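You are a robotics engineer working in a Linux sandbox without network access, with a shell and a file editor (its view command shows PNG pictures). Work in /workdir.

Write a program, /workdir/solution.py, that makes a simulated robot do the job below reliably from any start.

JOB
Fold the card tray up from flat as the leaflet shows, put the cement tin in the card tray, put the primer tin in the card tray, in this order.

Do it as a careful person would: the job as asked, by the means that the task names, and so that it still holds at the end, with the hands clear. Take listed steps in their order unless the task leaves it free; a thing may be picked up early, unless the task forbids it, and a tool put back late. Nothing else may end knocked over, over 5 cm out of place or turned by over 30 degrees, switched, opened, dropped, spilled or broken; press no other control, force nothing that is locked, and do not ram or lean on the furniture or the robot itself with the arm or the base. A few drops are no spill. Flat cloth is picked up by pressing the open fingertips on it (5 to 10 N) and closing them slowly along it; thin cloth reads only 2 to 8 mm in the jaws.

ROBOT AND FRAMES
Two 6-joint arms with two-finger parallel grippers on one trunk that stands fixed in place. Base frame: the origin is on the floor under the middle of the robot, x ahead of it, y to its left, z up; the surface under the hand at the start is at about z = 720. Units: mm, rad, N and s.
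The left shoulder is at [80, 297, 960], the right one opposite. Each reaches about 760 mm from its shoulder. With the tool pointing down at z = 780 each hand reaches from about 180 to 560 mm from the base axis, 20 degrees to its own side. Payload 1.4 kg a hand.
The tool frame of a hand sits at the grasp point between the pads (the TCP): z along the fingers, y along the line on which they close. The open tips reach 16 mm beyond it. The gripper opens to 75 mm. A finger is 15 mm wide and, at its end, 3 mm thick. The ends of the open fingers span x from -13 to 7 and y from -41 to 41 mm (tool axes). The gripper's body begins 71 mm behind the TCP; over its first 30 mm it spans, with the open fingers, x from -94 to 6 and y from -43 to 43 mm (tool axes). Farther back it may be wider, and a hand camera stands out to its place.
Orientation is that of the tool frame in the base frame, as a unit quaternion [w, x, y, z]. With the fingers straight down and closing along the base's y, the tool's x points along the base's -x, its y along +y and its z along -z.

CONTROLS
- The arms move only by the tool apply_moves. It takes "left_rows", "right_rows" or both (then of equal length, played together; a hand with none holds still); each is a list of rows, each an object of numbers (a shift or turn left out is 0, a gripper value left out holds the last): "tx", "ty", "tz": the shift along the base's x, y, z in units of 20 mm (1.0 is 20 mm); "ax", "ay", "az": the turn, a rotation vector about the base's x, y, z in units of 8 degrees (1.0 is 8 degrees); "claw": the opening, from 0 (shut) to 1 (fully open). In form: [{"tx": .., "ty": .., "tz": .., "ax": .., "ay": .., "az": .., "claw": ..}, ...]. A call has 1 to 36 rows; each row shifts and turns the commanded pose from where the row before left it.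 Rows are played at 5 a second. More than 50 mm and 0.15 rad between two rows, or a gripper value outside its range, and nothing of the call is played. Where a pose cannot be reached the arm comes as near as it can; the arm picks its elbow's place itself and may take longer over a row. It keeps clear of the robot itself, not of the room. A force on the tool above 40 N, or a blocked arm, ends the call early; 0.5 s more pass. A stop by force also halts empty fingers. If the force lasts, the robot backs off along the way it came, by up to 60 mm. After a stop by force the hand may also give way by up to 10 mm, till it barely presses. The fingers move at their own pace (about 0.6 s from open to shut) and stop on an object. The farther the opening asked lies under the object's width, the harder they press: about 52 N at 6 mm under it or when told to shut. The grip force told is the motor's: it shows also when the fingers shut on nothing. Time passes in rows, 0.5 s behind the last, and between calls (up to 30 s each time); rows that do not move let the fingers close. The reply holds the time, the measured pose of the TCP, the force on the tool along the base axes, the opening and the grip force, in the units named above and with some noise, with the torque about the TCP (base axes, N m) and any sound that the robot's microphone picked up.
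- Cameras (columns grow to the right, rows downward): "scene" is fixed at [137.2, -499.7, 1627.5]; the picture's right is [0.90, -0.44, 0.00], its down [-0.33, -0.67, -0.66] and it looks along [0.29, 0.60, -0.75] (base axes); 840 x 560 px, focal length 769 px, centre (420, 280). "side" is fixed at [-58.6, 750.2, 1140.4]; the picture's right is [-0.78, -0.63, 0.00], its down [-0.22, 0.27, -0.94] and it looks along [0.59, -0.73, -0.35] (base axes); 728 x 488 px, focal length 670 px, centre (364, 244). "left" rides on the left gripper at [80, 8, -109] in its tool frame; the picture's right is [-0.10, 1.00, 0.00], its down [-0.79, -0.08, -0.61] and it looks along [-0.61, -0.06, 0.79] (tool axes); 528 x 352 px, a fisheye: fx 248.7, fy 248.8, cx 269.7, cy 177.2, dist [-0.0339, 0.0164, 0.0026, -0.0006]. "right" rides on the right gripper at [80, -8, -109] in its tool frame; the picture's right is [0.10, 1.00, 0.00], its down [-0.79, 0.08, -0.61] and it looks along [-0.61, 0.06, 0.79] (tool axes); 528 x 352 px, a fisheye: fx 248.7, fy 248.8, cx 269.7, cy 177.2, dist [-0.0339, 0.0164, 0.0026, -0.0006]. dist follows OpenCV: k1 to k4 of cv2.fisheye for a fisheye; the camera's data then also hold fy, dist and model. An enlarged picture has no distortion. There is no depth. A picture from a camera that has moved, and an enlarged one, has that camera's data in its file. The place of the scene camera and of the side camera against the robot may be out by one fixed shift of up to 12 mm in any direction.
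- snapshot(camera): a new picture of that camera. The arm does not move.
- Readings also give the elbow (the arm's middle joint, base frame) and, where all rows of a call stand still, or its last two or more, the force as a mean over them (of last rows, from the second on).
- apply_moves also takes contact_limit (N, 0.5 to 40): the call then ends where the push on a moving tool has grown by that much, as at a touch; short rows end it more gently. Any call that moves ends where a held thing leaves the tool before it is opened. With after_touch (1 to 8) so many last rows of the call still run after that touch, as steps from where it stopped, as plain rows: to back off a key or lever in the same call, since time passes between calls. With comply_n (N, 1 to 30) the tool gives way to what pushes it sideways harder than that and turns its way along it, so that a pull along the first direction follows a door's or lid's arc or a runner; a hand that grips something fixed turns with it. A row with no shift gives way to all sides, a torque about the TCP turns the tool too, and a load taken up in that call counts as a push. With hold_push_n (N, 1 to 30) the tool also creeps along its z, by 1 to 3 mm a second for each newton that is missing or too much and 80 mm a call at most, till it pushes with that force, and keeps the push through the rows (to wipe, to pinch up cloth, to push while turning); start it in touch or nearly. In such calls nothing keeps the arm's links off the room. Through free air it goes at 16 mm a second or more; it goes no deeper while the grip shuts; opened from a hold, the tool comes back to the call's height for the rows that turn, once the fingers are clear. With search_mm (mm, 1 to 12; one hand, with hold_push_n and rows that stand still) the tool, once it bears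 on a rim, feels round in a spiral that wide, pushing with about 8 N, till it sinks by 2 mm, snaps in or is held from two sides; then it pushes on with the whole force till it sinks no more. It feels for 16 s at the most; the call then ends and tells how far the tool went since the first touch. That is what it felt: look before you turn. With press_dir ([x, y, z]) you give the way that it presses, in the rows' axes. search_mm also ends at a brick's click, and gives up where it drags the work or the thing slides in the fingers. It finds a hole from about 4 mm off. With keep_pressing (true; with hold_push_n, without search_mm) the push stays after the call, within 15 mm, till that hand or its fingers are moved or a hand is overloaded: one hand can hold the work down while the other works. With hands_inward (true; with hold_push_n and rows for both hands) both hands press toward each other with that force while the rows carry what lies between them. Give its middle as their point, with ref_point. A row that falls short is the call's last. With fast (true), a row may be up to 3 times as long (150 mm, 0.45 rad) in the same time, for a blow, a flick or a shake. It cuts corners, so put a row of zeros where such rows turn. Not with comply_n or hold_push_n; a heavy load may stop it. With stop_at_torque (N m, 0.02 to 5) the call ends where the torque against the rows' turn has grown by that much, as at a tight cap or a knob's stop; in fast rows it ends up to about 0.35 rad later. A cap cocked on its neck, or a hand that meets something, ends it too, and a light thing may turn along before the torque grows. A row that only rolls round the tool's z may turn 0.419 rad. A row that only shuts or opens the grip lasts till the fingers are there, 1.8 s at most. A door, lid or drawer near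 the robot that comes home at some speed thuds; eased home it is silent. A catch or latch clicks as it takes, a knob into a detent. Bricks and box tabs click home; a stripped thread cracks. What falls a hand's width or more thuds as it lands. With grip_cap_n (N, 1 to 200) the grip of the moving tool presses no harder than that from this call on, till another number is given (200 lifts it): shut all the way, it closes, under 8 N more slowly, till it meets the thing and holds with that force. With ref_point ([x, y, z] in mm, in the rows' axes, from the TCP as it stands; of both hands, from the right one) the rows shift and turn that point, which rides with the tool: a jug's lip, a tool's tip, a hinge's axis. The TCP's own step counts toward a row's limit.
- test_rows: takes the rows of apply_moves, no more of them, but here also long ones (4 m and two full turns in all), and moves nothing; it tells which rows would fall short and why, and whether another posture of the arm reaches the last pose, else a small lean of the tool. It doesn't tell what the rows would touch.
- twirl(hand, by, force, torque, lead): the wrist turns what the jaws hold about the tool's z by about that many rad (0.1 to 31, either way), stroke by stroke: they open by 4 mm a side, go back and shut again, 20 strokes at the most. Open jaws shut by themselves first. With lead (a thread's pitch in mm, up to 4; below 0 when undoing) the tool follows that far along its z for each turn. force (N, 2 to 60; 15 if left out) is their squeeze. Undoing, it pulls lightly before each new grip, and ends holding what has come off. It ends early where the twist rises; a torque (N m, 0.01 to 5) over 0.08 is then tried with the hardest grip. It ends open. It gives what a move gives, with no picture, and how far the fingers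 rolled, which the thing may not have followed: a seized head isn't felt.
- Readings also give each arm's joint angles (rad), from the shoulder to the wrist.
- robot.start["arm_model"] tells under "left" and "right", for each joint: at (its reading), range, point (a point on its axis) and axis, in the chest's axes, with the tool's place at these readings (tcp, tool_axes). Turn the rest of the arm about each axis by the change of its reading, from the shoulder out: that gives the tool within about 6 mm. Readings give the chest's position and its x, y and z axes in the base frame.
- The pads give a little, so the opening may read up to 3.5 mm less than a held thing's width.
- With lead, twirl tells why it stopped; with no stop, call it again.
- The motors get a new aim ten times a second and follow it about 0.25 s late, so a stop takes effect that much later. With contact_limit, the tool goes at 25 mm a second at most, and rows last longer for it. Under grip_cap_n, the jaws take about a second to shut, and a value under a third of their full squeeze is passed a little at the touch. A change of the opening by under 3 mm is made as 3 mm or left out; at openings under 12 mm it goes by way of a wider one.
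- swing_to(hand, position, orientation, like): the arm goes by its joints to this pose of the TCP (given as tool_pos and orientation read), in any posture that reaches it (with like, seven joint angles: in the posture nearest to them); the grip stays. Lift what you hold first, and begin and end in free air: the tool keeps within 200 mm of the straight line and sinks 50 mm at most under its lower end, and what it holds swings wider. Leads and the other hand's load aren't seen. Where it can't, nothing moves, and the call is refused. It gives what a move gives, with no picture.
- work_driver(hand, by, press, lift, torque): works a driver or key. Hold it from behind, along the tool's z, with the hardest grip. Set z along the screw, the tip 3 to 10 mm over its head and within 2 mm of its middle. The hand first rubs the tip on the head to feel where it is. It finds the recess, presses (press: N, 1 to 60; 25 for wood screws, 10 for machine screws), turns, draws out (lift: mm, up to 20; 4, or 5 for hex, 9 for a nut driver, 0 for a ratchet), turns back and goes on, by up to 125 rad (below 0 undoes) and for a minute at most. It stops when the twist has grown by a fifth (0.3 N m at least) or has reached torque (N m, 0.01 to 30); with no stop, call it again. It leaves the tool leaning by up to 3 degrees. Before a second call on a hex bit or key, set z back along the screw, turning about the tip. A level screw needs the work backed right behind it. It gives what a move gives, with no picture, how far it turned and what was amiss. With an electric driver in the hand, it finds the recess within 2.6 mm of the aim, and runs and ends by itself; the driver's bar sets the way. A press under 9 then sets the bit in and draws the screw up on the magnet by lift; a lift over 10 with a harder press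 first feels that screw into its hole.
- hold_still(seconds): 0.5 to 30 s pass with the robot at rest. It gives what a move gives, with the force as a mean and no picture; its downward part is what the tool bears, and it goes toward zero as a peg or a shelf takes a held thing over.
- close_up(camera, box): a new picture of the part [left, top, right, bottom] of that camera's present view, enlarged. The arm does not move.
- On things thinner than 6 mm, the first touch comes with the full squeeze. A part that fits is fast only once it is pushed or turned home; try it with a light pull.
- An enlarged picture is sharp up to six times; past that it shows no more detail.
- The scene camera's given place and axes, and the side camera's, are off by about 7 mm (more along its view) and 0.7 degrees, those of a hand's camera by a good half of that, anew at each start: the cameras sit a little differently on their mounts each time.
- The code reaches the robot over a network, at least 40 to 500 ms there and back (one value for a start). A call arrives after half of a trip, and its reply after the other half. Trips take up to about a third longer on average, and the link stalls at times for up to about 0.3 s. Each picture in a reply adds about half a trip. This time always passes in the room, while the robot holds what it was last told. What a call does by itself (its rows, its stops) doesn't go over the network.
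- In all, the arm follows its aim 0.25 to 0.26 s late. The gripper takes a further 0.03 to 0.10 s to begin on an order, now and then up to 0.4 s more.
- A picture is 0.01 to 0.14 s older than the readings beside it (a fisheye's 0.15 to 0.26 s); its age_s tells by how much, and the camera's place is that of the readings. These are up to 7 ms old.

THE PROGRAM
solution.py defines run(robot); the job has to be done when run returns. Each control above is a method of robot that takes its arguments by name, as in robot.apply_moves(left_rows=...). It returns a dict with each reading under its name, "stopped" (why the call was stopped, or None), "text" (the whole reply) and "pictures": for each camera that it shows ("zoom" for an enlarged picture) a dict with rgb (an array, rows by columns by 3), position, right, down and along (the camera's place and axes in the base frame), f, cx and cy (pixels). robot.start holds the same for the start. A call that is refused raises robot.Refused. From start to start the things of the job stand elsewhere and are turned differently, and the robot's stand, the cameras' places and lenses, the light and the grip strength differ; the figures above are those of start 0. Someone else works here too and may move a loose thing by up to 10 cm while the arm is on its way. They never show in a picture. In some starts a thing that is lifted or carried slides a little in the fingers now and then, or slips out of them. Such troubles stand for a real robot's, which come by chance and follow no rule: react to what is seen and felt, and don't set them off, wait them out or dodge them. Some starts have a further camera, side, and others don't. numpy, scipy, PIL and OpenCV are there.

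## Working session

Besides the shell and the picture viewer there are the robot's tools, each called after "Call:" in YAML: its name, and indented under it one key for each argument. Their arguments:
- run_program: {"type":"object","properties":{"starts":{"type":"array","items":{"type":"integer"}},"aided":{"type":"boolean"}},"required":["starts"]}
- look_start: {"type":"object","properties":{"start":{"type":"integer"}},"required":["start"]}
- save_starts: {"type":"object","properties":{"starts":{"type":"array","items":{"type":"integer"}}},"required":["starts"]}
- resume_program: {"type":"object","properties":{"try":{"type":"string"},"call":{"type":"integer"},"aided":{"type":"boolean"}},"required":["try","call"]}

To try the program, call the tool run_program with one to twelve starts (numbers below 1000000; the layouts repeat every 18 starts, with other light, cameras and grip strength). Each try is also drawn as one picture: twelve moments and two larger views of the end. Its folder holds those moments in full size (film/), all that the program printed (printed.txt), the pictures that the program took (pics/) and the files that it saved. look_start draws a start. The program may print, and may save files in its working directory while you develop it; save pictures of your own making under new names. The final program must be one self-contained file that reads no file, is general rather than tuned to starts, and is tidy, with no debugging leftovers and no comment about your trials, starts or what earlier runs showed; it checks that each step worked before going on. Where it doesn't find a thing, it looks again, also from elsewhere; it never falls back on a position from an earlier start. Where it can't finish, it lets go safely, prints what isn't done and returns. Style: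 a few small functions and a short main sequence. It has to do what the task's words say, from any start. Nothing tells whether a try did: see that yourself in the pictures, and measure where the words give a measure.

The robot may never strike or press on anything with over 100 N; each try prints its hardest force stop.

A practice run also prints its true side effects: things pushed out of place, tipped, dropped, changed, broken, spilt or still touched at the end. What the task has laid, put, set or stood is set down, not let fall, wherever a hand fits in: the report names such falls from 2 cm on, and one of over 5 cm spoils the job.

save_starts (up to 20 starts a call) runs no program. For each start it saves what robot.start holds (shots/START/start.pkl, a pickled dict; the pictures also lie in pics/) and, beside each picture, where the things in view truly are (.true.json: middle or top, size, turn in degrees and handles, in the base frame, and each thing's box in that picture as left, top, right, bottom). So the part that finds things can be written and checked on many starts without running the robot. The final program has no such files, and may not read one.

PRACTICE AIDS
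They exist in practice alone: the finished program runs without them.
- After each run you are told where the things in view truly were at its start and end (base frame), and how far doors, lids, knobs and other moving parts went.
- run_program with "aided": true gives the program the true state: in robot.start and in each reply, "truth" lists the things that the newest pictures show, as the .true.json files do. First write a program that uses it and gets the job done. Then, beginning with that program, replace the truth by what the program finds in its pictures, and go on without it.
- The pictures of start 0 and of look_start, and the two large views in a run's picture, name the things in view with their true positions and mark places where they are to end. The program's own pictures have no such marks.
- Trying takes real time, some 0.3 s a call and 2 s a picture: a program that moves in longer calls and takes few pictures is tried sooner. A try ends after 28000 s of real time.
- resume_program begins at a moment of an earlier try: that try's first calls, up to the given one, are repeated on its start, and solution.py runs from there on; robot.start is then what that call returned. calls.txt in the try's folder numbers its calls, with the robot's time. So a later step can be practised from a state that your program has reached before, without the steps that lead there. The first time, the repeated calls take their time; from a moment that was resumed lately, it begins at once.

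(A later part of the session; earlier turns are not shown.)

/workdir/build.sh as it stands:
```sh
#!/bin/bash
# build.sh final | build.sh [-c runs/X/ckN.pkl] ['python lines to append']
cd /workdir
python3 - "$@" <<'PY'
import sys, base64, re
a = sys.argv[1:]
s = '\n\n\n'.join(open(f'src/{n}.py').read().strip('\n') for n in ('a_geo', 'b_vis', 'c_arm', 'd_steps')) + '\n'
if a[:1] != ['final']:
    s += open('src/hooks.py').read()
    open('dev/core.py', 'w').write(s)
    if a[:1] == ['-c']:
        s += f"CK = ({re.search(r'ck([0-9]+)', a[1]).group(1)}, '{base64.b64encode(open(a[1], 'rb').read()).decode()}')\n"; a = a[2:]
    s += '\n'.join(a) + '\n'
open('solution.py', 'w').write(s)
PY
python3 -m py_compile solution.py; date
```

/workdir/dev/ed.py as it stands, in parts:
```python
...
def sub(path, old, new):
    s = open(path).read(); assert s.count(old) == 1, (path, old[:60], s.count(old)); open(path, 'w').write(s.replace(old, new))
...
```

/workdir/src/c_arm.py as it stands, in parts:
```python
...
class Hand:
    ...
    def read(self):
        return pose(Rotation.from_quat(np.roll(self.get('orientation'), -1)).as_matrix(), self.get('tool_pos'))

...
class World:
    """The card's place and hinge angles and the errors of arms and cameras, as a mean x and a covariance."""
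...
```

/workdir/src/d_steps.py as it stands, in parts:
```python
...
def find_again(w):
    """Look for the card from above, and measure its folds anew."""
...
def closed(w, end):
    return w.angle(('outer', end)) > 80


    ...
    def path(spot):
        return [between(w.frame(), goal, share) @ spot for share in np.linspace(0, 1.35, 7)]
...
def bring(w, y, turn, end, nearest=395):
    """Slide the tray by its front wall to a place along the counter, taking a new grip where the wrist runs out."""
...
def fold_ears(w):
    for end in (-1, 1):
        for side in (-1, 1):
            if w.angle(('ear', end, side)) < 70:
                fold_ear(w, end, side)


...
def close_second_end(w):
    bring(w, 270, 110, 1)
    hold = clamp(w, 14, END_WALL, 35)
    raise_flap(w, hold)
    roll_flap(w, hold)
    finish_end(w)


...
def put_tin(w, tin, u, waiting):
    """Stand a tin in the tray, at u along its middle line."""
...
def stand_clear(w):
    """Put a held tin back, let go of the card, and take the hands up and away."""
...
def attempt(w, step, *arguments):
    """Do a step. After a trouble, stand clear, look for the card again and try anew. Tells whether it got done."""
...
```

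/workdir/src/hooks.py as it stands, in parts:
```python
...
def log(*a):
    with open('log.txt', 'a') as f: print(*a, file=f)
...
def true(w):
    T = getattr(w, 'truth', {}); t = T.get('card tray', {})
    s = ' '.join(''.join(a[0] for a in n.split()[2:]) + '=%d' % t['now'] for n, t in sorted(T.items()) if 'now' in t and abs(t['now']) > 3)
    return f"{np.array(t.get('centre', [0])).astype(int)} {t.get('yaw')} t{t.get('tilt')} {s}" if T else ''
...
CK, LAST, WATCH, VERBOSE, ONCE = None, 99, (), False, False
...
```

```bash
cd /workdir && cat src/d_steps.py
```

```text
# ---------------------------------------------------------------- finding and moving the card

DOWN = axes(-Z, -X)
LAYER, END_WALL, TIN = 2.1, 8.8, 51.0  # what the jaws read on the card, on a finished end wall and on a tin


def find_card(w):
    """Find the flat blank and the counter's front edge."""
    for x in (290, 255, 325):
        w.left.travel(pose(DOWN, (x, 260, 900)), 75)
        views = {name: w.view(name) for name in [*w.fixed, 'left']}
        w.reset(PLACE, search_card(views.values(), w.x[PLACE], {}, range(0, 180, 3)), (20, 20, 8))
        for name, view in views.items():
            w.fit(name, view, WIDE)
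        w.edge, contrast = find_counter_edge(views['left'], w.x[PLACE])
        if contrast > 0.5 and agreement(views['left'], w.poses()) > 0.5:
            return
    raise Trouble('the card or the edge of the counter is not to be seen')


def find_again(w):
    """Look for the card from above, and measure its folds anew."""
    w.left.travel(pose(DOWN, (np.clip(w.x[0] - 120, 290, 400), np.clip(w.x[1], 100, 520), 900)), 75)
    views = [w.view(name) for name in [*w.fixed, 'left']]
    w.reset(LIFT, 0, 0.01)
    for hinge in HINGES:
        rest = 70 if hinge in WALLS and not (closed(w, 1) or closed(w, -1)) else 90
        w.expect(hinge, min(w.angle(hinge), rest), 5 if w.angle(hinge) > 10 else 1)
    w.reset(PLACE, search_card(views, w.x[PLACE], w.angles(), w.x[2] + np.arange(-45, 46, 3)), (12, 12, 5))
    w.look('left', WIDE)
    if max(w.angle(FRONT), w.angle(BACK)) > 10:
        for end in (-1, 1):
            if not closed(w, end):
                inspect(w, end, [*FLAP[:end > 0], *WALLS, ('ear', end, 1), ('ear', end, -1)])


def closed(w, end):
    return w.angle(('outer', end)) > 80


def inspect(w, end, measure=(), u=130, h=100):
    """Look at one end of the tray from over its middle line, or from as near there as the arm gets."""
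    tips = [pose(p=-nearer * X) @ w.frame() @ pose(rot(Z, swing) @ axes(-Z, -end * X), (end * u, 0, h))
            for swing in (0, 20, -20, 45, -45, 90, -90) for nearer in (0, 40, 80)]
    w.left.travel(next(filter(w.left.reaches, tips), tips[0]), 75)
    w.look('left', WIDE, measure)


def between(A, B, share):
    turn = turn_of(B[:3, :3] @ A[:3, :3].T)
    return pose(rot(turn, share * np.linalg.norm(turn)) @ A[:3, :3], A[:3, 3] + share * (B - A)[:3, 3])


def drag(w, goal, spots):
    """Slide the card toward the frame goal with the open fingertips pressed on it. They slip a quarter of the way."""
    def path(spot):
        return [between(w.frame(), goal, share) @ spot for share in np.linspace(0, 1.35, 7)]
    hand, press = w.left, -10 * Z
    spots = [pose(axes(-Z, Y), (u, v, CARD)) for u, v in spots]
    spot = next((s for s in spots if hand.reaches(up(path(s)[0], 60), *path(s), up(path(s)[-1], 70))), spots[-1])
    hand.move(up(path(spot)[0], 60), opening=75, rest=2)
    w.look('left')
    tips = path(spot)
    hand.settle(up(tips[0], 5))
    hand.move(tips[0], push=press / 5, step=4)
    hand.move(tips[0], push=press, step=8)
    hand.move(*tips[1:], step=10, angle=4, rest=2, push=press + 5 * unit((tips[-1] - tips[0])[:3, 3]))
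    tip = hand.tip()
    w.place_at(between(w.frame(), tip @ np.linalg.inv(spot), 1 / 1.35))
    w.loosen(10, 4)
    hand.move(tip, push=press, step=10)
    hand.move(up(tip, 5), up(tip, 70), rest=2)
    w.look('left', WIDE)


def wall_at(frame, angle):
    """The pose of the front wall at this angle, with the floor at frame."""
    return up(frame, CARD / 2) @ about(51.5 * Y, X, angle)


def on_wall(u, height, lean=0, side=1):
    """The fingertips' pose astride a long wall, in that panel's frame."""
    return pose(axes(-side * Y, -X) @ rot(Y, lean), (u, side * (51.5 + height), 0))


def pinch_flat_wall(w):
    """Slide the card till its front wall overhangs the counter, and take that wall by its faces. Gives the grip."""
    hand, goal, slope = w.left, on_table(w.edge + 42, 480, 90), 38
    for _ in range(7):
        miss = apply(w.frame() - goal, (70, 0, 0))
        if abs(miss[0]) < 10 and abs(miss[1]) < 25 and abs(w.x[2] - 90) < 14:
            break
        drag(w, goal, [(0, v) for v in (15 if w.angle(BACK) > 30 else 0, 30, 60)] + [(80, 60), (-80, 60)])
    else:
        raise Trouble('the card does not slide to the edge')

    def jaws(below=0.0, behind=0.0):
        R = (wall_at(w.frame(), slope) @ on_wall(70, 0, 10))[:3, :3]
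        return pose(R, apply(w.frame(), (70, 50.5, 10.5))) @ pose(p=(0, below, -behind))
    hand.travel(wall_at(w.frame(), 90) @ on_wall(70, 100, 10), 75, rest=0)
    hand.move(wall_at(w.frame(), 60) @ on_wall(70, 90, 10), jaws(12, 60), rest=2)
    w.look('left')
    hand.move(jaws(12, 5), step=15)
    hand.settle(jaws(4))
    hand.move(jaws(), step=5)
    hand.pinch(LAYER)
    w.x[:2] = apply(w.frame(), -13 * Y)[:2]
    w.expect(FRONT, slope - 2, 4)
    w.loosen(6, 2)
    w.reset(LIFT, (1, 1, 0), (3, 2, 0.5))
    w.look('left', WIDE)
    u, v, _ = apply(np.linalg.inv(w.poses()[FRONT]), hand.tip()[:3, 3])
    w.reset(LIFT, 0, 0.01)
    return on_wall(u, v - 51.5, 10)


def take(w, panel, grip, changed=()):
    """Bring the left hand's fingers down over a standing panel, and shut them on it. Gives the grip."""
    def target(distance):
        return back(w.poses(changed=changed)[panel] @ grip, distance)
    w.left.travel(target(65), 40)
    w.look('left')
    w.left.move(target(10), step=15)
    w.left.settle(target(0))
    w.left.pinch(LAYER)
    return grip


def route(w, stations):
    """The way from where the card is through stations (x, y, turn, the front wall's angle), in small turns."""
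    way = [np.r_[w.x[PLACE], w.angle(FRONT)]]
    for station in np.array(stations, float):
        way += list(np.linspace(way[-1], station, 2 + int(np.abs(station - way[-1])[2:].max() / 7.5))[1:])
    return way[1:]


def grips_along(way, grip):
    return [wall_at(on_table(x, y, turn), angle) @ grip for x, y, turn, angle in way]


def carry(w, grip, stations, press):
    """Lead the held front wall through stations, pressing the card on the counter."""
    try:
        w.left.move(*grips_along(route(w, stations), grip), step=15, angle=7.9, rest=1, push=-press * Z)
    finally:
        wall = w.left.tip() @ np.linalg.inv(grip)
        w.expect(FRONT, np.degrees(np.arctan2(wall[2, 1], wall[2, 2])))
        w.place_at(wall @ np.linalg.inv(wall_at(np.eye(4), w.angle(FRONT))))


def set_free(w, angle):
    """Let go of the front wall, which springs back to about this angle."""
    w.expect(FRONT, angle, 6)
    w.loosen(6, 3)
    w.left.let_go()


def work_x(w, nearest=395):
    return max(nearest, w.edge + 70)


def bring(w, y, turn, end, nearest=395):
    """Slide the tray by its front wall to a place along the counter, taking a new grip where the wrist runs out."""
    def reach(grip):
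        return len(w.left.follow([back(w.poses()[FRONT] @ grip, 65), *grips_along(way, grip)])) - 1
    x = work_x(w, nearest)
    for _ in range(3):
        if np.linalg.norm(w.x[:2] - (x, y)) < 25 and abs(w.x[2] - turn) < 7:
            return
        angle = w.angle(FRONT)
        way = route(w, [(x, y, turn, min(90, angle + 3))])
        grip = max(on_wall(0, 17), on_wall(0, 17) @ pose(rot(Z, 180)), key=reach)
        count = reach(grip) - (reach(grip) < len(way))
        check(count > 0, 'the tray is out of reach')
        carry(w, take(w, FRONT, grip), way[:count], 1)
        set_free(w, angle)
        inspect(w, end)


# ---------------------------------------------------------------- folding

def raise_wall(w):
    """Take the front wall and bend it past upright. Gives the grip."""
    if w.angle(FRONT) > 30:
        return take(w, FRONT, on_wall(60, 15, 10))
    grip = pinch_flat_wall(w)
    carry(w, grip, [(w.edge + 70, 480, 90, 45)], 1)
    carry(w, grip, [(*w.x[:2], 90, 111)], 5)
    return grip


def fold_first_wall(w):
    """Crease the front wall as far as it bends, since it springs back by half, and turn it to the back."""
    if w.angle(BACK) < 70:
        grip, edge = raise_wall(w), w.edge
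        via = [s for s in ((edge + 20, 440, 45, 85), (edge + 10, 380, 0, 85)) if s[2] < w.x[2]]
        carry(w, grip, [(*w.x[PLACE], 85), *via, (edge + 63, 400, -45, 90)], 2)
        carry(w, grip, [(*w.x[:2], -45, 154)], 10)
        carry(w, grip, [(*w.x[:2], -45, 84)], 1)
        carry(w, grip, [(edge + 42, 480, -90, 84)], 0)
        set_free(w, 76)
        w.flip()
        inspect(w, -1, u=60)


def fold_second_wall(w):
    grip = raise_wall(w)
    carry(w, grip, [(*w.x[PLACE], 85), (w.edge + 70, 300, 90, 85)], 2)
    carry(w, grip, [(*w.x[:2], 90, 128)], 8)
    carry(w, grip, [(*w.x[:2], 90, 85), (work_x(w), 380, 82, 72)], 1)
    set_free(w, 66)
    inspect(w, -1)
    check(w.angle(FRONT) > 55, 'the long wall does not stay up')


def fold_ear(w, end, side):
    """Pinch an ear and roll it inward, far past square, with its wall held upright."""
    ear, wall = ('ear', end, side), ('wall', side)
    grip = pose(axes(-side * Y, -side * end * X) @ rot(Y, 0 if side > 0 else -20),
                (end * (136 if side > 0 else 141), side * 68.5, 0))
    bring(w, *((380, 83) if end < 0 else (265, 99)), end)
    rest, start = w.angle(wall), w.angle(ear)
    lean = rest if side > 0 else 86

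    def joints(angle, upright, press):
        tip = w.poses(changed={wall: lean + (88 - lean) * np.clip(upright, 0, 1), ear: angle})[ear] @ grip
        return w.left.solve([tip], -press * Z)[0]
    take(w, ear, grip, {wall: lean})
    there = [joints(a, (a - start) / 40, np.interp(a, (0, 90), (3, 12))) for a in np.linspace(start, 158, 16)[1:]]
    w.expect(ear, 80, 10)
    w.left.play(w.left.rows(there, 25, 7.9), rest=3)
    w.left.play(w.left.rows([joints(a, (a - 88) / 22, 2) for a in np.linspace(148, 88, 7)], 25, 7.9), rest=1)
    w.left.let_go(30)
    w.expect(wall, rest, 4)
    w.loosen(6, 4)
    inspect(w, end, [ear])
    check(w.angle(ear) > 70, 'the ear does not stay folded')


def fold_ears(w):
    for end in (-1, 1):
        for side in (-1, 1):
            if w.angle(('ear', end, side)) < 70:
                fold_ear(w, end, side)


def clamp(w, h, width, force, press=0):
    """Take the tray's right end with the right hand, the jaws along the tray. Gives the grip in the tray's frame."""
    def at(height):
        return w.frame() @ pose(rot(X, -42) @ axes(-Z, Y), (-105.5, -10, height))
    w.right.travel(at(110), 45)
    w.look('right', (45, *WIDE))
    for height in (60, 25):
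        w.right.move(at(height), step=15, rest=2)
        w.look('right')
    w.right.settle(at(h + 4))
    w.right.move(at(h), push=-press * Z, step=4)
    w.right.pinch(width, force)
    return np.linalg.inv(w.frame()) @ w.right.tip()


def tip_tray(w, hold, tilt, press):
    """With the right hand, raise the tray's left end or press it down."""
    w.right.move(w.frame() @ about(-108.3 * X, -Y, tilt) @ hold, step=8, angle=4, rest=1, push=-press * Z)


def at_flap(w, u, h, tilt=50, opening=0):
    """The left hand with its jaws along the tray, leaning outward, and the tip of its leading finger at (u, h)."""
    return w.frame() @ pose(rot(Y, tilt) @ axes(-Z, Y), (u, 10, h)) @ pose(p=(0, opening / 2, 0))


def sweep(w, stations):
    """Lead the finger through stations (u, h, tilt, opening, push along u, push along h), making up for its lag."""
    lag = np.zeros(3)
    for u, h, tilt, opening, along, upward in stations:
        goal = at_flap(w, u, h, tilt, opening)
        w.left.move(pose(p=lag) @ goal, opening=opening, step=8, angle=5, rest=1, push=w.frame()[:3, :3] @ (along, 0, upward))
        lag += 0.7 * (goal - w.left.tip())[:3, 3]


def raise_flap(w, hold):
    """Get a finger under the left flap and crease it over the ears."""
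    if w.angle(FLAP[0]) < 35:
        w.left.travel(at_flap(w, 238, 60, 40), 0, rest=0)
        tip_tray(w, hold, 11, 2)
        w.left.move(at_flap(w, 222, 12), step=12)
        w.left.settle(at_flap(w, 183, 10))
        w.left.move(at_flap(w, 178, 24), step=8)
        tip_tray(w, hold, 0, 3)
        tip_tray(w, hold, -3, 8)
        w.expect_all(FLAP, (48, 27, 3), 8)
        sweep(w, [(168, 45, 50, 10, -1, 1), (150, 64, 50, 25, -1.5, 0.7), (122, 76, 50, 38, -2, 0),
                  (90, 72, 50, 38, -3.5, -1), (77, 58, 33, 38, -3.5, -2.5)])
        w.left.move(*[at_flap(w, *spot, 38) for spot in ((100, 74, 50), (135, 76, 50), (175, 80, 45), (180, 120, 35))], step=12)
        tip_tray(w, hold, 0, 2)
        w.loosen(3, 2)
    inspect(w, 1, [FLAP[0], *WALLS], h=115)
    check(w.angle(FLAP[0]) > 35, 'the flap does not stay up')


def straighten(w, side):
    """Set a long wall upright. Its right ear slides along in the eased clamp, which then keeps it there."""
    wall = ('wall', side)
    grip = take(w, wall, on_wall(50 if side < 0 else 68, 18, 0, side))

    def at(angle):
        return w.poses(changed={wall: angle})[wall] @ grip
    w.right.jaws(0, 25)
    w.left.move(at(w.angle(wall)), push=-6 * Z, step=8)
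    w.left.move(at(90), at(98), push=-10 * Z, angle=3, step=8, rest=3)
    w.right.jaws(0, 60)
    w.left.move(at(90), rest=1)
    w.left.let_go(slant=0.8 * (side > 0))
    w.expect(wall, 89)
    w.loosen(2, 1)
    inspect(w, 1, WALLS, h=115)


def roll_flap(w, hold):
    """Roll the flap over the ears, and squeeze it till its tab has slid over the floor and clicks into the slot."""
    def astride(gap, press):
        hand.move(at_flap(w, 110.5 - gap, 10, 0, gap), step=5, rest=1, push=-press * Z)
    hand, clicks = w.left, w.clicks
    tip_tray(w, hold, -3, 8)
    hand.travel(at_flap(w, 180, 120, 40, 25), 25)
    w.look('left')
    hand.settle(at_flap(w, 178, 72, 47, 25))
    w.expect_all(FLAP, (50, 55, 33), 10)
    sweep(w, [(150, 64, 50, 25, -1.5, 0.7), (122, 76, 50, 38, -2, 0), (98, 68, 50, 38, -3.5, -1),
              (89, 56, 40, 31, -3.5, -5), (87, 44, 25, 27, -3, -8), (74, 38, 18, 40, -3, -4),
              (73, 21, 6, 38, -2, -3), (80, 15, 0, 31, 0, -4), (86, 11, 0, 25, 0, -4)])
    for gap in (8, 7, 6, 5):
        astride(18, 0)
        hand.jaws(gap + 3.5)
        astride(10, 11)
        hand.jaws(gap)
        if w.clicks > clicks:
            break
        hand.jaws(17)
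        astride(17, -6)
    hand.let_go()
    check(w.clicks > clicks, 'the tab did not click')
    w.expect_all(FLAP, (90, 88, 92), 1)
    w.expect_all([*WALLS, ('ear', 1, 1), ('ear', 1, -1)], [89] * 4, 1.5)


def finish_end(w):
    """Press the end wall's top level, let go of the tray, and see that the end stays closed."""
    def on_top(h):
        return w.frame() @ pose(DOWN, (103, 0, h))
    w.left.travel(on_top(75), 30, rest=0)
    w.left.settle(on_top(57))
    w.left.move(on_top(51), push=-14 * Z, step=6, rest=2)
    w.left.move(on_top(55), on_top(100))
    w.right.let_go(30, 40)
    w.right.travel(pose(DOWN, (330, -150, 960)), rest=0)
    w.loosen(4, 2)
    inspect(w, 1, FLAP[:1])
    check(closed(w, 1), 'the end wall sprang open')


def close_first_end(w):
    """The right hand clamps both right ears, so that the long walls stay upright while the left end is closed."""
    fold_ears(w)
    bring(w, 265, 99, 1)
    grip = take(w, FRONT, on_wall(68, 20))
    carry(w, grip, [(work_x(w) + 10, 270, 110, 80)], 1)
    carry(w, grip, [(*w.x[PLACE], 89)], 11)
    w.loosen(4, 3)
    hold = clamp(w, 7, LAYER, 60, 3)
    w.left.let_go(slant=0.8)
    raise_flap(w, hold)
    for side in (-1, 1, -1, 1):
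        if w.angle(('wall', side)) < 85:
            straighten(w, side)
    check(min(w.angle(FRONT), w.angle(BACK)) > 82, 'the long walls do not stay upright')
    roll_flap(w, hold)
    finish_end(w)


def turn_round(w):
    bring(w, 270, -70, -1)
    w.flip()


def close_second_end(w):
    bring(w, 270, 110, 1)
    hold = clamp(w, 14, END_WALL, 35)
    raise_flap(w, hold)
    roll_flap(w, hold)
    finish_end(w)


# ---------------------------------------------------------------- the tins

LOOKOUTS = [(-130, 0), (-220, 25), (-20, -20), (-80, 45)]  # the right hand's y and azimuth
HAND_PARTS = [((80, -8, -125), 24), ((40, -8, -115), 15), *[((0, side * y, z), 8) for side in (1, -1)
                                                           for y, z in ((38, -5), (42, -35), (52, -70))]]


def at_tin(foot, azimuth, tilt):
    """The fingertips' pose round the upper part of a tin, reaching for it from this azimuth."""
    return pose(rot(Z, azimuth), foot) @ pose(rot(Y, -tilt) @ DOWN, (10, 0, 30))


def clears(tip, feet):
    """Whether the open hand and its camera keep off the tins that stand at these places."""
    gaps = [np.hypot(max(0, np.hypot(x, y) - 26), max(0, z - 70)) - radius
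            for point, radius in HAND_PARTS for x, y, z in apply(tip, point) - np.reshape(feet, (-1, 3))]
    return min(gaps, default=99) > 10


def choose_azimuth(w, foot, tilt, others, spare=0):
    """The azimuth nearest to the arm's own direction from which the right hand can work at foot, or None."""
    radial = np.degrees(np.arctan2(foot[1] + 300, foot[0] - 60))
    for swing in sorted(range(-60, 61, 10), key=abs):
        tip = at_tin(foot, radial + swing, tilt)
        farther = pose(p=spare * rot(Z, radial) @ X) @ tip
        if clears(tip, others) and w.right.reaches(back(tip, 100), up(tip, -10), up(farther, 90)):
            return radial + swing
    return None


def spot_tin(w, view, tin, area):
    """Note where the view shows a tin standing in area. Tells whether it does."""
    foot, score = find_tin(view, tin, area)
    if score > 0.3:
        w.tins[tin] = foot
    return score > 0.3


def find_tins(w, tins):
    """Look for these tins from one place after another, each time beginning with the next."""
    for _ in LOOKOUTS:
        y, azimuth = LOOKOUTS[w.searches % len(LOOKOUTS)]
        w.searches += 1
        w.right.travel(pose(rot(Z, azimuth) @ rot(Y, -20) @ DOWN, (370, y, 900)), 75)
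        view = w.view('right')
        tins = [tin for tin in tins if not spot_tin(w, view, tin, (w.edge, 740, -440, 300))]
        if not tins:
            return
    raise Trouble(f'the {tins[0]} tin is not to be seen')


def pick_tin(w, tin, spot, others):
    """Take a tin with the steepest hand that reaches both it and its spot in the tray. Gives that tilt."""
    hand = w.right
    for tilt in range(25, 51, 5):
        azimuth = choose_azimuth(w, w.tins[tin], tilt, others, 8)
        if azimuth is not None and choose_azimuth(w, spot, tilt, others, 12) is not None:
            break
    else:
        raise Trouble(f'the {tin} tin is out of reach')
    for move, distance in ((hand.travel, 100), (hand.move, 55)):
        move(back(at_tin(w.tins[tin], azimuth, tilt), distance), opening=75, rest=2)
        check(spot_tin(w, w.view('right'), tin, around(w.tins[tin], 25)), f'the {tin} tin is not where it was')
    w.picked = at_tin(w.tins[tin], azimuth, tilt)
    hand.settle(back(w.picked, 30))
    hand.move(w.picked, step=10, rest=1)
    hand.pinch(TIN, 40)
    hand.move(up(w.picked, 90), step=12)
    return tilt


def set_down(hand, tip):
    hand.settle(up(tip, 62))
    hand.settle(up(tip, 12))
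    hand.move(up(tip, -9), step=5, rest=2)
    hand.let_go(68, 30)
    hand.move(up(back(tip, 100), 60), rest=2)


def put_tin(w, tin, u, waiting):
    """Stand a tin in the tray, at u along its middle line."""
    def spot():
        return apply(w.frame(), (u, 0, CARD))
    bring(w, 188, 100, 1, nearest=345)
    w.left.travel(pose(DOWN, (330, 470, 920)), rest=0)
    find_tins(w, waiting)
    others = [foot for name, foot in w.tins.items() if name != tin]
    tilt = pick_tin(w, tin, spot(), others)
    azimuth = choose_azimuth(w, spot(), tilt, others)
    w.right.travel(up(at_tin(spot(), azimuth, tilt), 90))
    w.loosen(4, 2)
    w.look('right', WIDE)
    set_down(w.right, at_tin(spot(), azimuth, tilt))
    w.tins[tin] = spot()
    check(shows_tin(w.view('right'), spot()), f'the {tin} tin is not seen standing in the tray')


# ---------------------------------------------------------------- the job

def stand_clear(w):
    """Put a held tin back, let go of the card, and take the hands up and away."""
    with suppress(Trouble):
        if w.right.holding == TIN:
            w.right.rise(TABLE + 125)
            w.right.travel(up(w.picked, 90))
            set_down(w.right, w.picked)
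    for hand, y in ((w.left, 470), (w.right, -150)):
        hand.holding = 0.0
        with suppress(Trouble):
            hand.play(hand.rows_to(hand.read(), 15, 5), np.clip(hand.get('opening') + 15, 36, 75), rest=3)
        with suppress(Trouble):
            hand.rise(TABLE + 150)
        with suppress(Trouble):
            hand.travel(pose(DOWN, (330, y, 940)), rest=0)


def attempt(w, step, *arguments):
    """Do a step. After a trouble, stand clear, look for the card again and try anew. Tells whether it got done."""
    for count in range(5):
        try:
            if count and step is not find_card:
                find_again(w)
            step(w, *arguments)
            return True
        except (Trouble, w.robot.Refused) as trouble:
            print(f'{step.__name__}: {trouble}')
            stand_clear(w)
    return False


STEPS = [(find_card,), (fold_first_wall,), (fold_second_wall,),
         (fold_ear, -1, -1), (fold_ear, -1, 1), (fold_ear, 1, -1), (fold_ear, 1, 1),
         (close_first_end,), (turn_round,), (close_second_end,),
         (put_tin, 'cement', 30, ['cement', 'primer']), (put_tin, 'primer', -52, ['primer'])]


def run(robot):
    w = World(robot)
    for index, step in enumerate(STEPS):
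        if not attempt(w, *step):
            print('Not done:', ', '.join(step.__name__ for step, *_ in STEPS[index:]))
            return
    stand_clear(w)
```

```bash
cd /workdir && cat src/b_vis.py src/hooks.py; cat dev/f.sh
```

```text
# ---------------------------------------------------------------- pictures

class View:
    """A picture, balanced to the counter's white, with its lens and its pose T in the base frame."""

    def __init__(self, picture):
        self.lens = picture
        frame = np.stack([picture[key] for key in ('right', 'down', 'along')], 1)
        self.given = self.T = pose(Rotation.from_matrix(frame).as_matrix(), picture['position'])
        rgb = cv2.GaussianBlur(picture['rgb'].astype(np.float32), (0, 0), 0.7)
        grey = rgb.min(2)
        rgb *= 200 / np.median(rgb[grey >= np.percentile(grey, 80)], axis=0)
        self.red, self.green, self.blue = r, g, b = cv2.split(rgb)
        self.light = rgb.max(2)
        self.chroma = np.minimum(r, g * 1.15) - b
        self.yellow = self.chroma / (self.light + 12)
        closed = cv2.morphologyEx(self.light, cv2.MORPH_CLOSE, np.ones((7, 7)))
        self.flutes = cv2.GaussianBlur((closed - self.light) / (closed + 1), (0, 0), 1.5)
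        # 1 on card, -1 on anything else that is bright, 0 in the dark, where a hand may hide the card
        self.card = np.where(self.yellow > 0.42, 1, np.where(self.light > 100, -1, 0)).astype(np.float32)

    def pixels(self, points, T=None):
        T, lens = self.T if T is None else T, self.lens
        x, y, z = np.moveaxis((np.asarray(points, float) - T[:3, 3]) @ T[:3, :3], -1, 0)
        if lens.get('model') == 'fisheye':
            radius = np.hypot(x, y) + 1e-9
            angle = np.minimum(np.arctan2(radius, z), 2.0)
            s = angle * np.polyval([*lens['dist'][::-1], 1], angle ** 2) / radius
            return np.stack([lens['cx'] + lens['f'] * x * s, lens['cy'] + lens['fy'] * y * s], -1)
        s = lens['f'] / np.maximum(z, 1e-3)
        return np.stack([lens['cx'] + x * s, lens['cy'] + y * s], -1) - 0.5

    def normals(self, points, tangent, outward):
        """Where edges lie in the picture, and their outward normals there."""
        uv = self.pixels(points)
        normal = unit(self.pixels(points + tangent) - uv)[:, ::-1] * (1, -1)
        return uv, normal * np.sign(((self.pixels(points + outward) - uv) * normal).sum(1))[:, None]

    def silhouette(self, poses):
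        return fill(self.light.shape, [self.pixels(line) for line in outlines(poses)])


def sample(image, uv, outside=0.0):
    grid = np.clip(uv, -9, 9999).astype(np.float32).reshape(-1, uv.shape[-2], 2)
    return cv2.remap(image, grid, None, cv2.INTER_LINEAR, borderValue=outside).reshape(uv.shape[:-1])


def fill(shape, polygons):
    mask = np.zeros(shape, np.uint8)
    for polygon in polygons:
        cv2.fillPoly(mask, [np.round(np.clip(polygon, -9999, 9999)).astype(np.int32)], 1)
    return mask


def table_grid(x0, x1, y0, y1, step, z):
    x, y = np.meshgrid(np.arange(x0, x1, step), np.arange(y0, y1, step))
    return np.stack([x, y, np.full(x.shape, z)], -1)


def steepest_fall(image, uv, normal, reach):
    """Along each normal, the place where the image falls most steeply, and the size of that fall."""
    steps = np.arange(-reach - 1.5, reach + 1.6, 0.5)
    line = sample(image, uv[:, None] + normal[:, None] * steps[:, None], np.nan)
    fall, steps = np.nan_to_num(line[:, :-4] - line[:, 4:]), steps[2:-2]
    best = (fall * np.exp(-0.5 * (steps / (reach + 1)) ** 2))[:, 1:-1].argmax(1) + 1
    a, b, c = (fall[np.arange(len(uv)), best + k] for k in (-1, 0, 1))
    offset = steps[best] + 0.5 * np.clip(0.5 * (a - c) / np.minimum(a - 2 * b + c, -1e-6), -1, 1)
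    return uv + normal * offset[:, None], b


def rim_matches(view, poses, reach):
    """For each panel: visible points of its outline, the edges that the picture shows for them, their normals."""
    eye, matches = view.T[:3, 3], []
    for name, (spot, tangent, outward, cut) in RIMS.items():
        T = poses[name]
        R, sight = T[:3, :3], (eye - apply(T, spot)) @ T[:3, :3]
        far, sight = np.linalg.norm(sight, axis=1), unit(sight)
        facing, pixel = (sight * outward).sum(1), far / view.lens['f']
        side = np.where(cut[:, None], Z * np.sign(sight[:, 2:]), unit(outward - sight * facing[:, None]))
        local, cut_width = spot + side * CARD / 2, np.maximum(CARD * facing / pixel, 0) * cut
        points, outward = apply(T, local), outward @ R.T
        ok = (np.abs(sight[:, 2]) > 0.15) & ((points - eye) @ view.T[:3, 2] > 0.3 * far)
        ok &= nearest_panel(eye, points, poses, name) > 1 - 1.5 / far
        beside = points + outward * np.maximum(2.5 * pixel, 3)[:, None]
        ok &= (cut_width > 1.5) | np.isinf(nearest_panel(eye, beside, poses, name))
        if ok.any():
            uv, normal = view.normals(points[ok], tangent[ok] @ R.T, outward[ok])
            edge, fall = steepest_fall(view.chroma, uv, normal, reach)
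            within, beyond = edge - 2.5 * normal, edge + normal * (cut_width[ok, None] + 3.5)
            good = (sample(view.yellow, within) > 0.38) & (fall > 0.2 * sample(view.chroma, within))
            good &= sample(view.light, beyond) > 0.45 * sample(view.light, within)
            matches.append((name, local[ok][good], edge[good], normal[good]))
    return matches


def agreement(view, poses):
    """How well the picture bears out the card's outline, from -1 to 1."""
    mask = view.silhouette(poses)
    wide, narrow = np.ones((21, 21)), np.ones((5, 5))
    inside = cv2.erode(mask, narrow) > cv2.erode(mask, wide)
    outside = cv2.dilate(mask, wide) > cv2.dilate(mask, narrow)
    votes = np.r_[view.card[inside], -view.card[outside]]
    return votes.sum() / (np.abs(votes).sum() + 100)


def flute_score(view, poses, name):
    """How much of a panel's upper cut edge falls on the dark flutes that show in cut corrugated card."""
    spot, _, outward, cut = RIMS[name]
    points = apply(poses[name], spot)
    sight = unit(view.T[:3, 3] - points)
    points = points[cut & ((sight * (outward @ poses[name][:3, :3].T)).sum(1) > 0.3)]
    return sample(view.flutes, view.pixels(np.r_[points, [view.T[:3, 3] - view.T[:3, 2]]])).sum()


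def search_card(views, place, angles, turns, step=5.0):
    """The rough place (x, y, turn) at which the card, folded by these angles, best covers what looks like card."""
    grid, half, best = table_grid(100, 900, -400, 850, step, TABLE), int(260 / step), (-np.inf,)
    seen = [sample(view.card, view.pixels(grid)) for view in views]
    for turn in turns:
        lines, score = list(outlines(panel_poses((*place[:2], turn), angles))), 0
        for view, card in zip(views, seen):
            eye = view.T[:3, 3]
            cast = [eye + (line - eye) * (eye[2] - TABLE) / (eye[2] - line[:, 2:]) for line in lines]
            shape = fill((2 * half + 1,) * 2, [(line[:, :2] - place[:2]) / step + half for line in cast])
            kernel = 2 * shape.astype(np.float32) - cv2.dilate(shape, np.ones((7, 7)))
            score = score + cv2.filter2D(card, -1, kernel / np.abs(kernel).sum(), borderType=cv2.BORDER_CONSTANT)
        _, top, _, (i, j) = cv2.minMaxLoc(score)
        best = max(best, (top, *grid[j, i, :2], turn))
    return np.array(best[1:])


def find_counter_edge(view, near):
    """The x of the counter's front edge before the place near, and the edge's contrast."""
    grid, best = table_grid(-300, -60, -180, 181, 1.0, 0)[::10], (-np.inf, 0)
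    for turn in np.arange(-8, 8.1, 0.25):
        points = apply(on_table(*near[:2], turn), grid)
        light = np.log(sample(view.light, view.pixels(points), np.nan) + 10)
        rise = np.nan_to_num(light[:, 6:] - light[:, :-6]) + np.nan_to_num(light[:, 4:-2] - light[:, 2:-4])
        score = np.percentile(rise, 35, axis=0)
        best = max(best, (score.max(), points[len(points) // 2, score.argmax() + 3, 0]))
    return best[1], best[0]


def finger_outline(opening):
    """Points, tangents and outward directions of the open fingers' silhouette, in tool axes."""
    y = opening / 2 + 0.57
    parts = [((6.1, y + 2.9, 13), (6.1, y + 5.0, 0), 6, Y), ((6.1, y + 5.0, 0), (6.1, y + 8.3, -15), 6, Y),
             ((6.1, y + 8.3, -15), (6.1, y + 19.1, -40), 8, Y), ((-9.5, y, 13), (-33, y, -20), 14, -Y),
             ((6.1, y + 0.9, 15.3), (6.1, y + 1.9, 15.3), 4, Z)]
    rows = [np.array([a + np.subtract(b, a) * (k + 0.5) / count, unit(np.subtract(b, a)), outward]) * (1, side, 1)
            for side in (1, -1) for a, b, count, outward in parts for k in range(count)]
    return np.array(rows).transpose(1, 0, 2)


def fit_mount(view, tool, opening):
    """A hand camera's true pose in tool axes, from where it sees the open fingers."""
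    mount, x = np.linalg.inv(tool) @ view.T, np.zeros(6)
    points, tangent, outward = finger_outline(opening)
    prior = np.diag(np.array([3, 3, 4.5, 0.2, 0.2, 0.2]) ** -2.0)
    for reach in (14, 10, 6, 3, 2):
        view.T = mount @ nudge(x)
        uv, normal = view.normals(points, tangent, outward)
        edge, fall = steepest_fall(-view.light, uv, normal, reach)
        for _ in range(3):
            misses = np.array([((view.pixels(points, mount @ nudge(x + d)) - edge) * normal).sum(1)[fall > 15]
                               for d in 0.01 * np.eye(7, 6, -1)])
            H, g = robust_terms(misses[0], (misses[1:] - misses[0]).T / 0.01, reach / 3)
            x -= np.linalg.solve(H + prior, g + prior @ x)
    return mount @ nudge(x)


def robust_terms(miss, jacobian, scale):
    """The Gauss-Newton matrix and gradient, with little weight on misses well over scale."""
    weight = 1 / (1 + (miss / scale) ** 2) / max(scale, 1.2) ** 2
    return jacobian.T @ (jacobian * weight[:, None]), jacobian.T @ (weight * miss)


def label_colour(view, tin, distance):
    """From 0 to 1: how much each pixel looks like this tin's label, green for cement and blue for primer.

    Patches that are too wide for a tin at this distance are left out."""
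    lead = view.green - np.maximum(view.red, view.blue) if tin == 'cement' else view.blue - np.maximum(view.red, view.green)
    colour = np.clip(lead / (view.light + 10) * (8 if tin == 'cement' else 5) - 0.4, 0, 1)
    disc = cv2.getStructuringElement(cv2.MORPH_ELLIPSE, (int(32 * view.lens['f'] / distance) * 2 + 1,) * 2)
    wide = cv2.morphologyEx(cv2.medianBlur(np.uint8(colour > 0.3), 9), cv2.MORPH_OPEN, disc)
    return colour * (cv2.dilate(wide, np.ones((9, 9))) == 0)


def tin_scores(view, colour, feet):
    """For a tin standing at each of these places: the colour on its label, less that right around the label."""
    toward = unit((view.T[:3, 3] - feet) * (1, 1, 0))[..., None, :]

    def mean_at(spots):
        radius, angle, height = np.array(spots, float).T[:, :, None]
        offset = radius * (toward * np.cos(np.radians(angle)) + np.cross(Z, toward) * np.sin(np.radians(angle)))
        return sample(colour, view.pixels(feet[..., None, :] + offset + height * Z)).mean(-1)
    label = [(26, angle, height) for angle in (-62, -40, -14, 14, 40, 62) for height in (5.5, 9, 18, 28, 45, 48.5)]
    sides = [[(radius, angle, height) for radius in (27.5, 31) for height in (6, 20, 34, 47)] for angle in (-78, 78)]
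    rims = [[(26, angle, height) for angle in (-45, -15, 15, 45) for height in pair] for pair in ((2, -2), (52, 56))]
    spills = np.array([mean_at(spots) for spots in sides + rims])
    return mean_at(label) - 0.6 * spills.mean(0) - 0.4 * spills.max(0)


def find_tin(view, tin, area):
    """The foot of the tin that stands within area (x0, x1, y0, y1), on the board or lower, and a score up to 1."""
    feet = table_grid(*area, 5.0, TABLE + 5).reshape(-1, 3)
    colour = label_colour(view, tin, np.linalg.norm(feet + 40 * Z - view.T[:3, 3], axis=1).min())
    foot = feet[tin_scores(view, colour, feet).argmax()]
    feet = np.concatenate([table_grid(*around(foot, 14), 1.5, TABLE + h).reshape(-1, 3) for h in range(-7, 18, 2)])
    scores = tin_scores(view, colour, feet) - 0.04 * ((feet[:, 2] - foot[2]) / 10) ** 2
    return feet[scores > scores.max() - 0.015].mean(0), scores.max()


def shows_tin(view, foot):
    """Whether the bare metal top of a tin that stands at foot hides the card behind it."""
    top = [foot + rot(Z, angle) @ (radius, 0, h) for angle in range(0, 360, 30) for radius, h in ((8, 70), (15, 55))]
    return (sample(view.yellow, view.pixels(top), 1) < 0.4).mean() > 0.8


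def around(point, half):
    return point[0] - half, point[0] + half, point[1] - half, point[1] + half




# ================================================================ DEV HOOKS (not in the final program)
import pickle, base64, time, traceback
np.set_printoptions(precision=1, suppress=True, linewidth=200)
_call, _look, _attempt, _view = World.call, World.look, attempt, World.view
def log(*a):
    with open('log.txt', 'a') as f: print(*a, file=f)
def short(n): return n[0][0] + ''.join('+' if k > 0 else '-' for k in n[1:])
def est(w): return f"{w.x[:3]} " + ' '.join(f"{short(n)}={w.angle(n):.0f}" for n in HINGES if abs(w.angle(n)) > 2)
def true(w):
    T = getattr(w, 'truth', {}); t = T.get('card tray', {})
    s = ' '.join(''.join(a[0] for a in n.split()[2:]) + '=%d' % t['now'] for n, t in sorted(T.items()) if 'now' in t and abs(t['now']) > 3)
    return f"{np.array(t.get('centre', [0])).astype(int)} {t.get('yaw')} t{t.get('tilt')} {s}" if T else ''
def state(w):
    d = {k: v for k, v in w.__dict__.items() if k not in ('robot', 'reply', 'hands', 'left', 'right', 'last')}
    hands = {h: {k: (v.__dict__ if k == 'chain' else v) for k, v in a.__dict__.items() if k != 'world'} for h, a in w.hands.items()}
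    return pickle.dumps((d, hands, {k: v for k, v in w.reply.items() if k not in ('pictures', 'text', 'truth')}))
def revive(blob, robot=None):
    d, hands, reply = pickle.loads(blob)
    w = World.__new__(World); w.__dict__.update(d); w.searches = d.get('searches', 0); w.robot = robot; w.hands = {}; w.reply = reply
    for h, a in hands.items():
        hand = w.hands[h] = Hand.__new__(Hand); hand.__dict__.update(a); hand.world = w
        hand.chain = Chain.__new__(Chain); hand.chain.__dict__.update(a['chain'])
    w.left, w.right = w.hands.values()
    return w
def call(w, control, **arguments):
    reply = _call(w, control, **arguments)
    w.n = getattr(w, 'n', 0) + 1
    if reply.get('truth'): w.truth = {**getattr(w, 'truth', {}), **{t['name']: t for t in reply['truth']}}
    for h in w.hands:
        if h + '_rows' in arguments:
            rows = arguments[h + '_rows']; t = np.linalg.inv(w.frame()) @ w.hands[h].tip()
            log(w.n, f"{reply['time']:.0f}s", h[0], len(rows), [round(r['claw'] * 75) for r in rows if 'claw' in r] or '', '->', t[:3, 3].round(), (t[:3, 2] * 57.3).round(), 'F', np.round(reply[h + '_wrist_force']), 'o', f"{reply[h + '_opening']}g{reply[h + '_gripper_force']:.0f}", (reply['stopped'] or '')[:70])
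    for l in reply['text'].split('\n'):
        if control == 'apply_moves' and not l.startswith(('stops so', 'time', 'left_', 'right_', 'chest', 'left joints', 'right joints', 'truth', 'stopped')): log('   NOTE', l[:200])
    if control == 'apply_moves' and WATCH and getattr(w, 'step', '') in WATCH:
        r = w.robot.test_rows(left_rows=[{}]); w.n += 1
        if r.get('truth'): w.truth = {t['name']: t for t in r['truth']}; log('      true', true(w))
    return reply
def view(w, name):
    v = w.last = _view(w, name)
    pic = dict(v.lens); pic['rgb'] = cv2.imencode('.png', pic['rgb'])[1]
    pickle.dump((name, pic, state(w)), open(f'v{w.n:03d}.pkl', 'wb'))
    return v
def draw(v, poses, scale=2):
    im = cv2.resize(v.lens['rgb'][..., ::-1], None, fx=scale, fy=scale, interpolation=cv2.INTER_CUBIC)
    for line in outlines(poses):
        cv2.polylines(im, [np.round((np.clip(v.pixels(line), -3000, 3000) + 0.5) * scale - 0.5).astype(np.int32)], True, (255, 0, 255), 1)
    return im
def look(w, name, reaches=NEAR, measure=()):
    before = w.x.copy(); t = time.process_time()
    try:
        v = _look(w, name, reaches, measure); tag = ''
        return v
    except Trouble:
        tag = 'FAILED'; raise
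    finally:
        v = w.last; cv2.imwrite(f'v{w.n:03d}.jpg', draw(v, w.poses()))
        log(w.n, 'LOOK', name[0], tag, f'agree {agreement(v, w.poses()):.2f} cpu {time.process_time() - t:.1f}', est(w), '| true', true(w))
_find_tin = find_tin
def find_tin(view, tin, area):
    r = _find_tin(view, tin, area); log('   TIN', tin, r[0], round(float(r[1]), 2)); return r
def attempt(w, step, *arguments):
    w.step = step.__name__; log('=====', step.__name__, arguments)
    if ONCE:
        try: step(w, *arguments); ok = True
        except Trouble as t: print(t); ok = False
    else: ok = _attempt(w, step, *arguments)
    print(step.__name__, *arguments[:2], 'ok' if ok else 'FAILED', f"call {w.n} {w.reply['time']:.0f}s", *([true(w)] if VERBOSE else []))
    return ok
_stand_clear = stand_clear
def stand_clear(w):
    log('   stand clear', traceback.format_exc().strip().split('\n')[-1]); _stand_clear(w)
World.call, World.look, World.view = call, look, view
CK, LAST, WATCH, VERBOSE, ONCE = None, 99, (), False, False
def run(robot):
    w, first = (revive(base64.b64decode(CK[1]), robot), CK[0]) if CK else (World(robot), 0)
    w.reply = robot.start
    for index, step in list(enumerate(STEPS))[first:LAST + 1]:
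        if not attempt(w, *step): return
        open(f'ck{index + 1}.pkl', 'wb').write(state(w))
    if LAST > 20: stand_clear(w)
#!/bin/bash
python3 /workdir/dev/wl.py $1 $2 $3 | sed -E 's/ [lr]e[0-9\/]+//g; s/\| [0-9]+,[0-9]+ [0-9-]+//; s/ e\+\+.*\|?( t[0-9])/\1/; s/ F[89][0-9]\/9[0-9]\/8[0-9] F/ F/; s/stopped in row.*left  /STOP /'
```

```bash
cd /workdir && ls runs | tail -8; dev/f.sh 056_start9 275 327; echo ....; dev/f.sh 056_start9 394 458
```

```text
051_start17
052_start17
053_start0
053_start6
053_start9
054_start9
055_start9
056_start9
275 l 98,11,34 F0,1,4 o27.2g1  t0 w89/89 F90/99/10
277 l 92,10,32 F0,0,1 o40.2g0  t0 w89/89 F90/97/7
279 l 91,9,23 F-1,0,3 o37.4g0  t0 w89/89 F89/99/25
281 l 99,8,14 F-1,0,3 o29.2g0  t0 w89/89 F90/99/50
283 l 98,8,9 F-1,0,2 o25.4g0  t0 w89/89 F89/99/56
285 l 98,8,10 F1,0,1 o24.8g1  t0 w89/89 F88/93/63
287 l 104,8,11 F0,0,-2 o10.4g5 STOP t0 w89/89 F89/69/108
289 l 105,11,-1 F-1,-1,3 o11.2g0  t0 w89/89 F89/69/108
291 l 106,11,-1 F0,1,2 o8.6g32  t0 w89/89 F90/76/104
293 l 108,11,0 F-1,1,3 o16.6g0  t0 w89/89 F89/76/103
295 l 102,11,15 F-1,0,-1 o16.6g0  t0 w89/89 F89/78/101
297 l 102,10,12 F-4,0,2 o16.6g0  t0 w89/89 F89/78/100
299 l 104,10,11 F0,0,1 o10.8g1  t0 w89/89 F89/80/99
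301 l 106,10,0 F0,0,2 o10.8g1
   NOTE heard: click  t0 w89/89 F89/81/97
303 l 106,10,0 F2,0,3 o8.8g28  t0 w89/89 F90/82/97
305 l 107,11,0 F1,0,1 o22.8g0  t0 w89/89 F89/82/96
307 l 106,12,71 F0,-1,-1 o35.8g0  t0 w89/89 F89/82/96
309 l 101,0,74 F3,0,-1 o29.8g0  t0 w89/89 F89/82/96
311 l 102,-1,59 F1,-1,0 o29.8g0  t0 w89/89 F89/82/96
313 l 103,0,57 F1,0,2 o29.8g0  t0 w89/89 F89/82/96
315 l 105,7,47 F-2,-1,12 o29.6g0  t0 w89/89 F89/92/87
317 l 103,2,97 F1,0,-2 o29.8g0  t0 w89/89 F89/92/87
319 r -99,-7,7 F-1,-2,0 o16.4g0  t0 w89/89 F89/92/87
321 r -98,28,76 F4,5,0 o30.4g0  t0 w89/89 F89/92/87
323 r -364,217,235 F-3,-1,-1 o30.4g0  t0 w89/89 F89/92/87
325 l 129,1,98 F-1,-1,0 o75.0g0  t0 w89/89 F89/92/87
327 LOOK l 0.95 0.4 [402.7 269.4 110.4] w+=90 w-=90 t0 w89/89 F89/92/87
===== turn_round ()
....
394 l 185,10,67 F0,-2,0 o24.6g0  t0 w89/89 F48/31/0
396 l 186,10,63 F-1,-1,1 o24.6g0  t0 w89/89 F48/31/0
398 l 154,10,59 F0,1,0 o24.6g0  t0 w89/89 F50/31/0
400 l 132,12,59 F0,3,-2 o37.6g0  t0 w89/89 F70/33/0
402 l 108,11,55 F1,2,-1 o37.6g0  t0 w89/89 F88/40/0
404 l 100,11,45 F1,2,4 o30.8g1  t0 w89/89 F90/69/7
406 l 100,10,34 F1,1,4 o26.8g1  t0 w89/89 F90/99/13
408 l 92,10,30 F1,2,2 o39.8g1  t0 w89/89 F90/99/10
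410 l 93,9,23 F0,1,3 o37.2g1  t0 w89/89 F90/99/28
412 l 97,9,14 F0,0,3 o31.2g0  t0 w89/89 F90/99/45
414 l 101,9,10 F-1,0,2 o25.4g1  t0 w89/89 F90/98/57
416 l 100,9,10 F1,0,1 o24.6g2  t0 w89/89 F89/98/59
418 l 107,9,11 F-4,0,0 o11.2g0 STOP t1 w89/89 F89/70/108
420 l 108,11,1 F1,0,4 o11.2g0  t1 w89/89 F89/69/108
422 l 108,11,1 F0,0,3 o8.6g32  t0 w89/89 F90/72/107
424 l 109,11,1 F0,1,4 o16.6g0  t0 w89/89 F89/77/101
426 l 103,10,14 F0,1,-2 o16.6g0  t0 w89/89 F89/78/100
428 l 103,10,13 F-1,0,2 o16.6g1  t0 w89/89 F89/78/100
430 l 105,10,12 F-1,1,1 o10.8g1  t0 w89/89 F89/79/99
432 l 107,10,1 F1,0,4 o10.8g0
   NOTE heard: click  t0 w89/89 F89/81/97
434 l 106,10,1 F1,0,5 o8.8g26  t0 w89/89 F90/82/97
436 l 107,10,1 F1,1,1 o22.6g0  t0 w89/89 F89/82/96
438 l 107,11,73 F0,1,-2 o35.6g0  t0 w89/89 F89/82/96
440 l 100,0,73 F1,1,-1 o29.6g0  t0 w89/89 F89/82/96
442 l 101,-2,59 F0,-2,1 o29.6g0  t0 w89/89 F89/82/96
444 l 103,2,56 F0,-1,0 o29.6g0  t0 w89/89 F89/82/96
446 l 106,6,48 F-2,0,14 o29.6g0  t0 w89/89 F89/92/86
448 l 103,2,95 F-1,0,0 o29.6g0  t0 w89/89 F89/92/86
450 r -100,-11,11 F0,0,0 o19.8g0  t0 w89/89 F89/92/86
452 r -100,24,81 F-1,0,-1 o29.8g0  t0 w89/89 F89/92/86
454 r -365,212,234 F3,2,2 o29.8g0  t0 w89/89 F89/92/86
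456 l 129,2,97 F-1,0,0 o74.6g0  t0 w89/89 F89/92/86
458 LOOK l 0.94 0.4 [401.3 265.3 110.1] w+=89 w-=90 t0 w89/89 F89/92/86
===== put_tin ('cement', 30, ['cement', 'primer'])
```

```bash
cd /workdir
cat dev/ed.py; python3 - <<'E'
import sys; sys.path.insert(0,'dev')
from ed import *
sub(D, '''    """The right hand clamps both right ears, so that the long walls stay upright while the left end is closed."""
    fold_ears(w)
''', '''    """The right hand clamps both right ears, so that the long walls stay upright while the left end is closed."""
    if closed(w, 1):
        return
    fold_ears(w)
''')
sub(D, '''def close_second_end(w):
    bring(w, 270, 110, 1)
''', '''def close_second_end(w):
    """The right hand holds the finished end while the other one is closed."""
    if closed(w, 1):
        return
    bring(w, 270, 110, 1)
''')
s = open(D).read()
i = s.index('def attempt(w, step')
s = s[:i] + '''def attempt(w, step):
    """Do a step. After a trouble, stand clear, look for the card again and try anew. Tells whether it got done."""
    for count in range(5):
        try:
            if count and step is not find_card:
                find_again(w)
            step(w)
            return True
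        except (Trouble, w.robot.Refused) as trouble:
            print(f'{step.__name__}: {trouble}')
            stand_clear(w)
    return False


STEPS = [find_card, fold_first_wall, fold_second_wall, fold_ears, close_first_end, turn_round, close_second_end,
         put_cement_tin, put_primer_tin]


def run(robot):
    w = World(robot)
    for index, step in enumerate(STEPS):
        if not attempt(w, step):
            print('Not done:', ', '.join(step.__name__.replace('_', ' ') for step in STEPS[index:]))
            return
    stand_clear(w)
    print('The tray is folded, and both tins stand in it.')
'''
s = s.replace('''is not seen standing in the tray')
''', '''is not seen standing in the tray')


def put_cement_tin(w):
    put_tin(w, 'cement', 30, ['cement', 'primer'])


def put_primer_tin(w):
    put_tin(w, 'primer', -52, ['primer'])
''')
open(D,'w').write(s)
h = open(H).read()
h = h.replace("def attempt(w, step, *arguments):\n    w.step = step.__name__; log('=====', step.__name__, arguments)", "def attempt(w, step):\n    arguments = (); w.step = step.__name__; log('=====', step.__name__)")
h = h.replace("if not attempt(w, *step): return", "if not attempt(w, step): return")
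h = h.replace("""    print(step.__name__, *arguments[:2], 'ok' if ok else 'FAILED', f"call {w.n} {w.reply['time']:.0f}s", *([true(w)] if VERBOSE else []))""",
"""    log('DONE', step.__name__, ok, f"call {w.n} {w.reply['time']:.0f}s", true(w))
    if VERBOSE or not ok: print(step.__name__, 'ok' if ok else 'FAILED', f"call {w.n} {w.reply['time']:.0f}s", *([true(w)] if VERBOSE else []))""")
open(H,'w').write(h)
E
./build.sh 'WATCH=("close_first_end","close_second_end")'
```

```text
import re
A, B, C, D, H = ('/workdir/src/%s.py' % n for n in ('a_geo', 'b_vis', 'c_arm', 'd_steps', 'hooks'))
def sub(path, old, new):
    s = open(path).read(); assert s.count(old) == 1, (path, old[:60], s.count(old)); open(path, 'w').write(s.replace(old, new))
def func(path, name, new):
    s = open(path).read()
    m = re.search(r'^def %s\(.*?(?=^[^\s])' % name, s + '\n#', re.S | re.M); assert m, name
    open(path, 'w').write(s[:m.start()] + (new.strip('\n') + '\n\n\n' if new else '') + s[m.end():])
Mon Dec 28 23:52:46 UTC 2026
```

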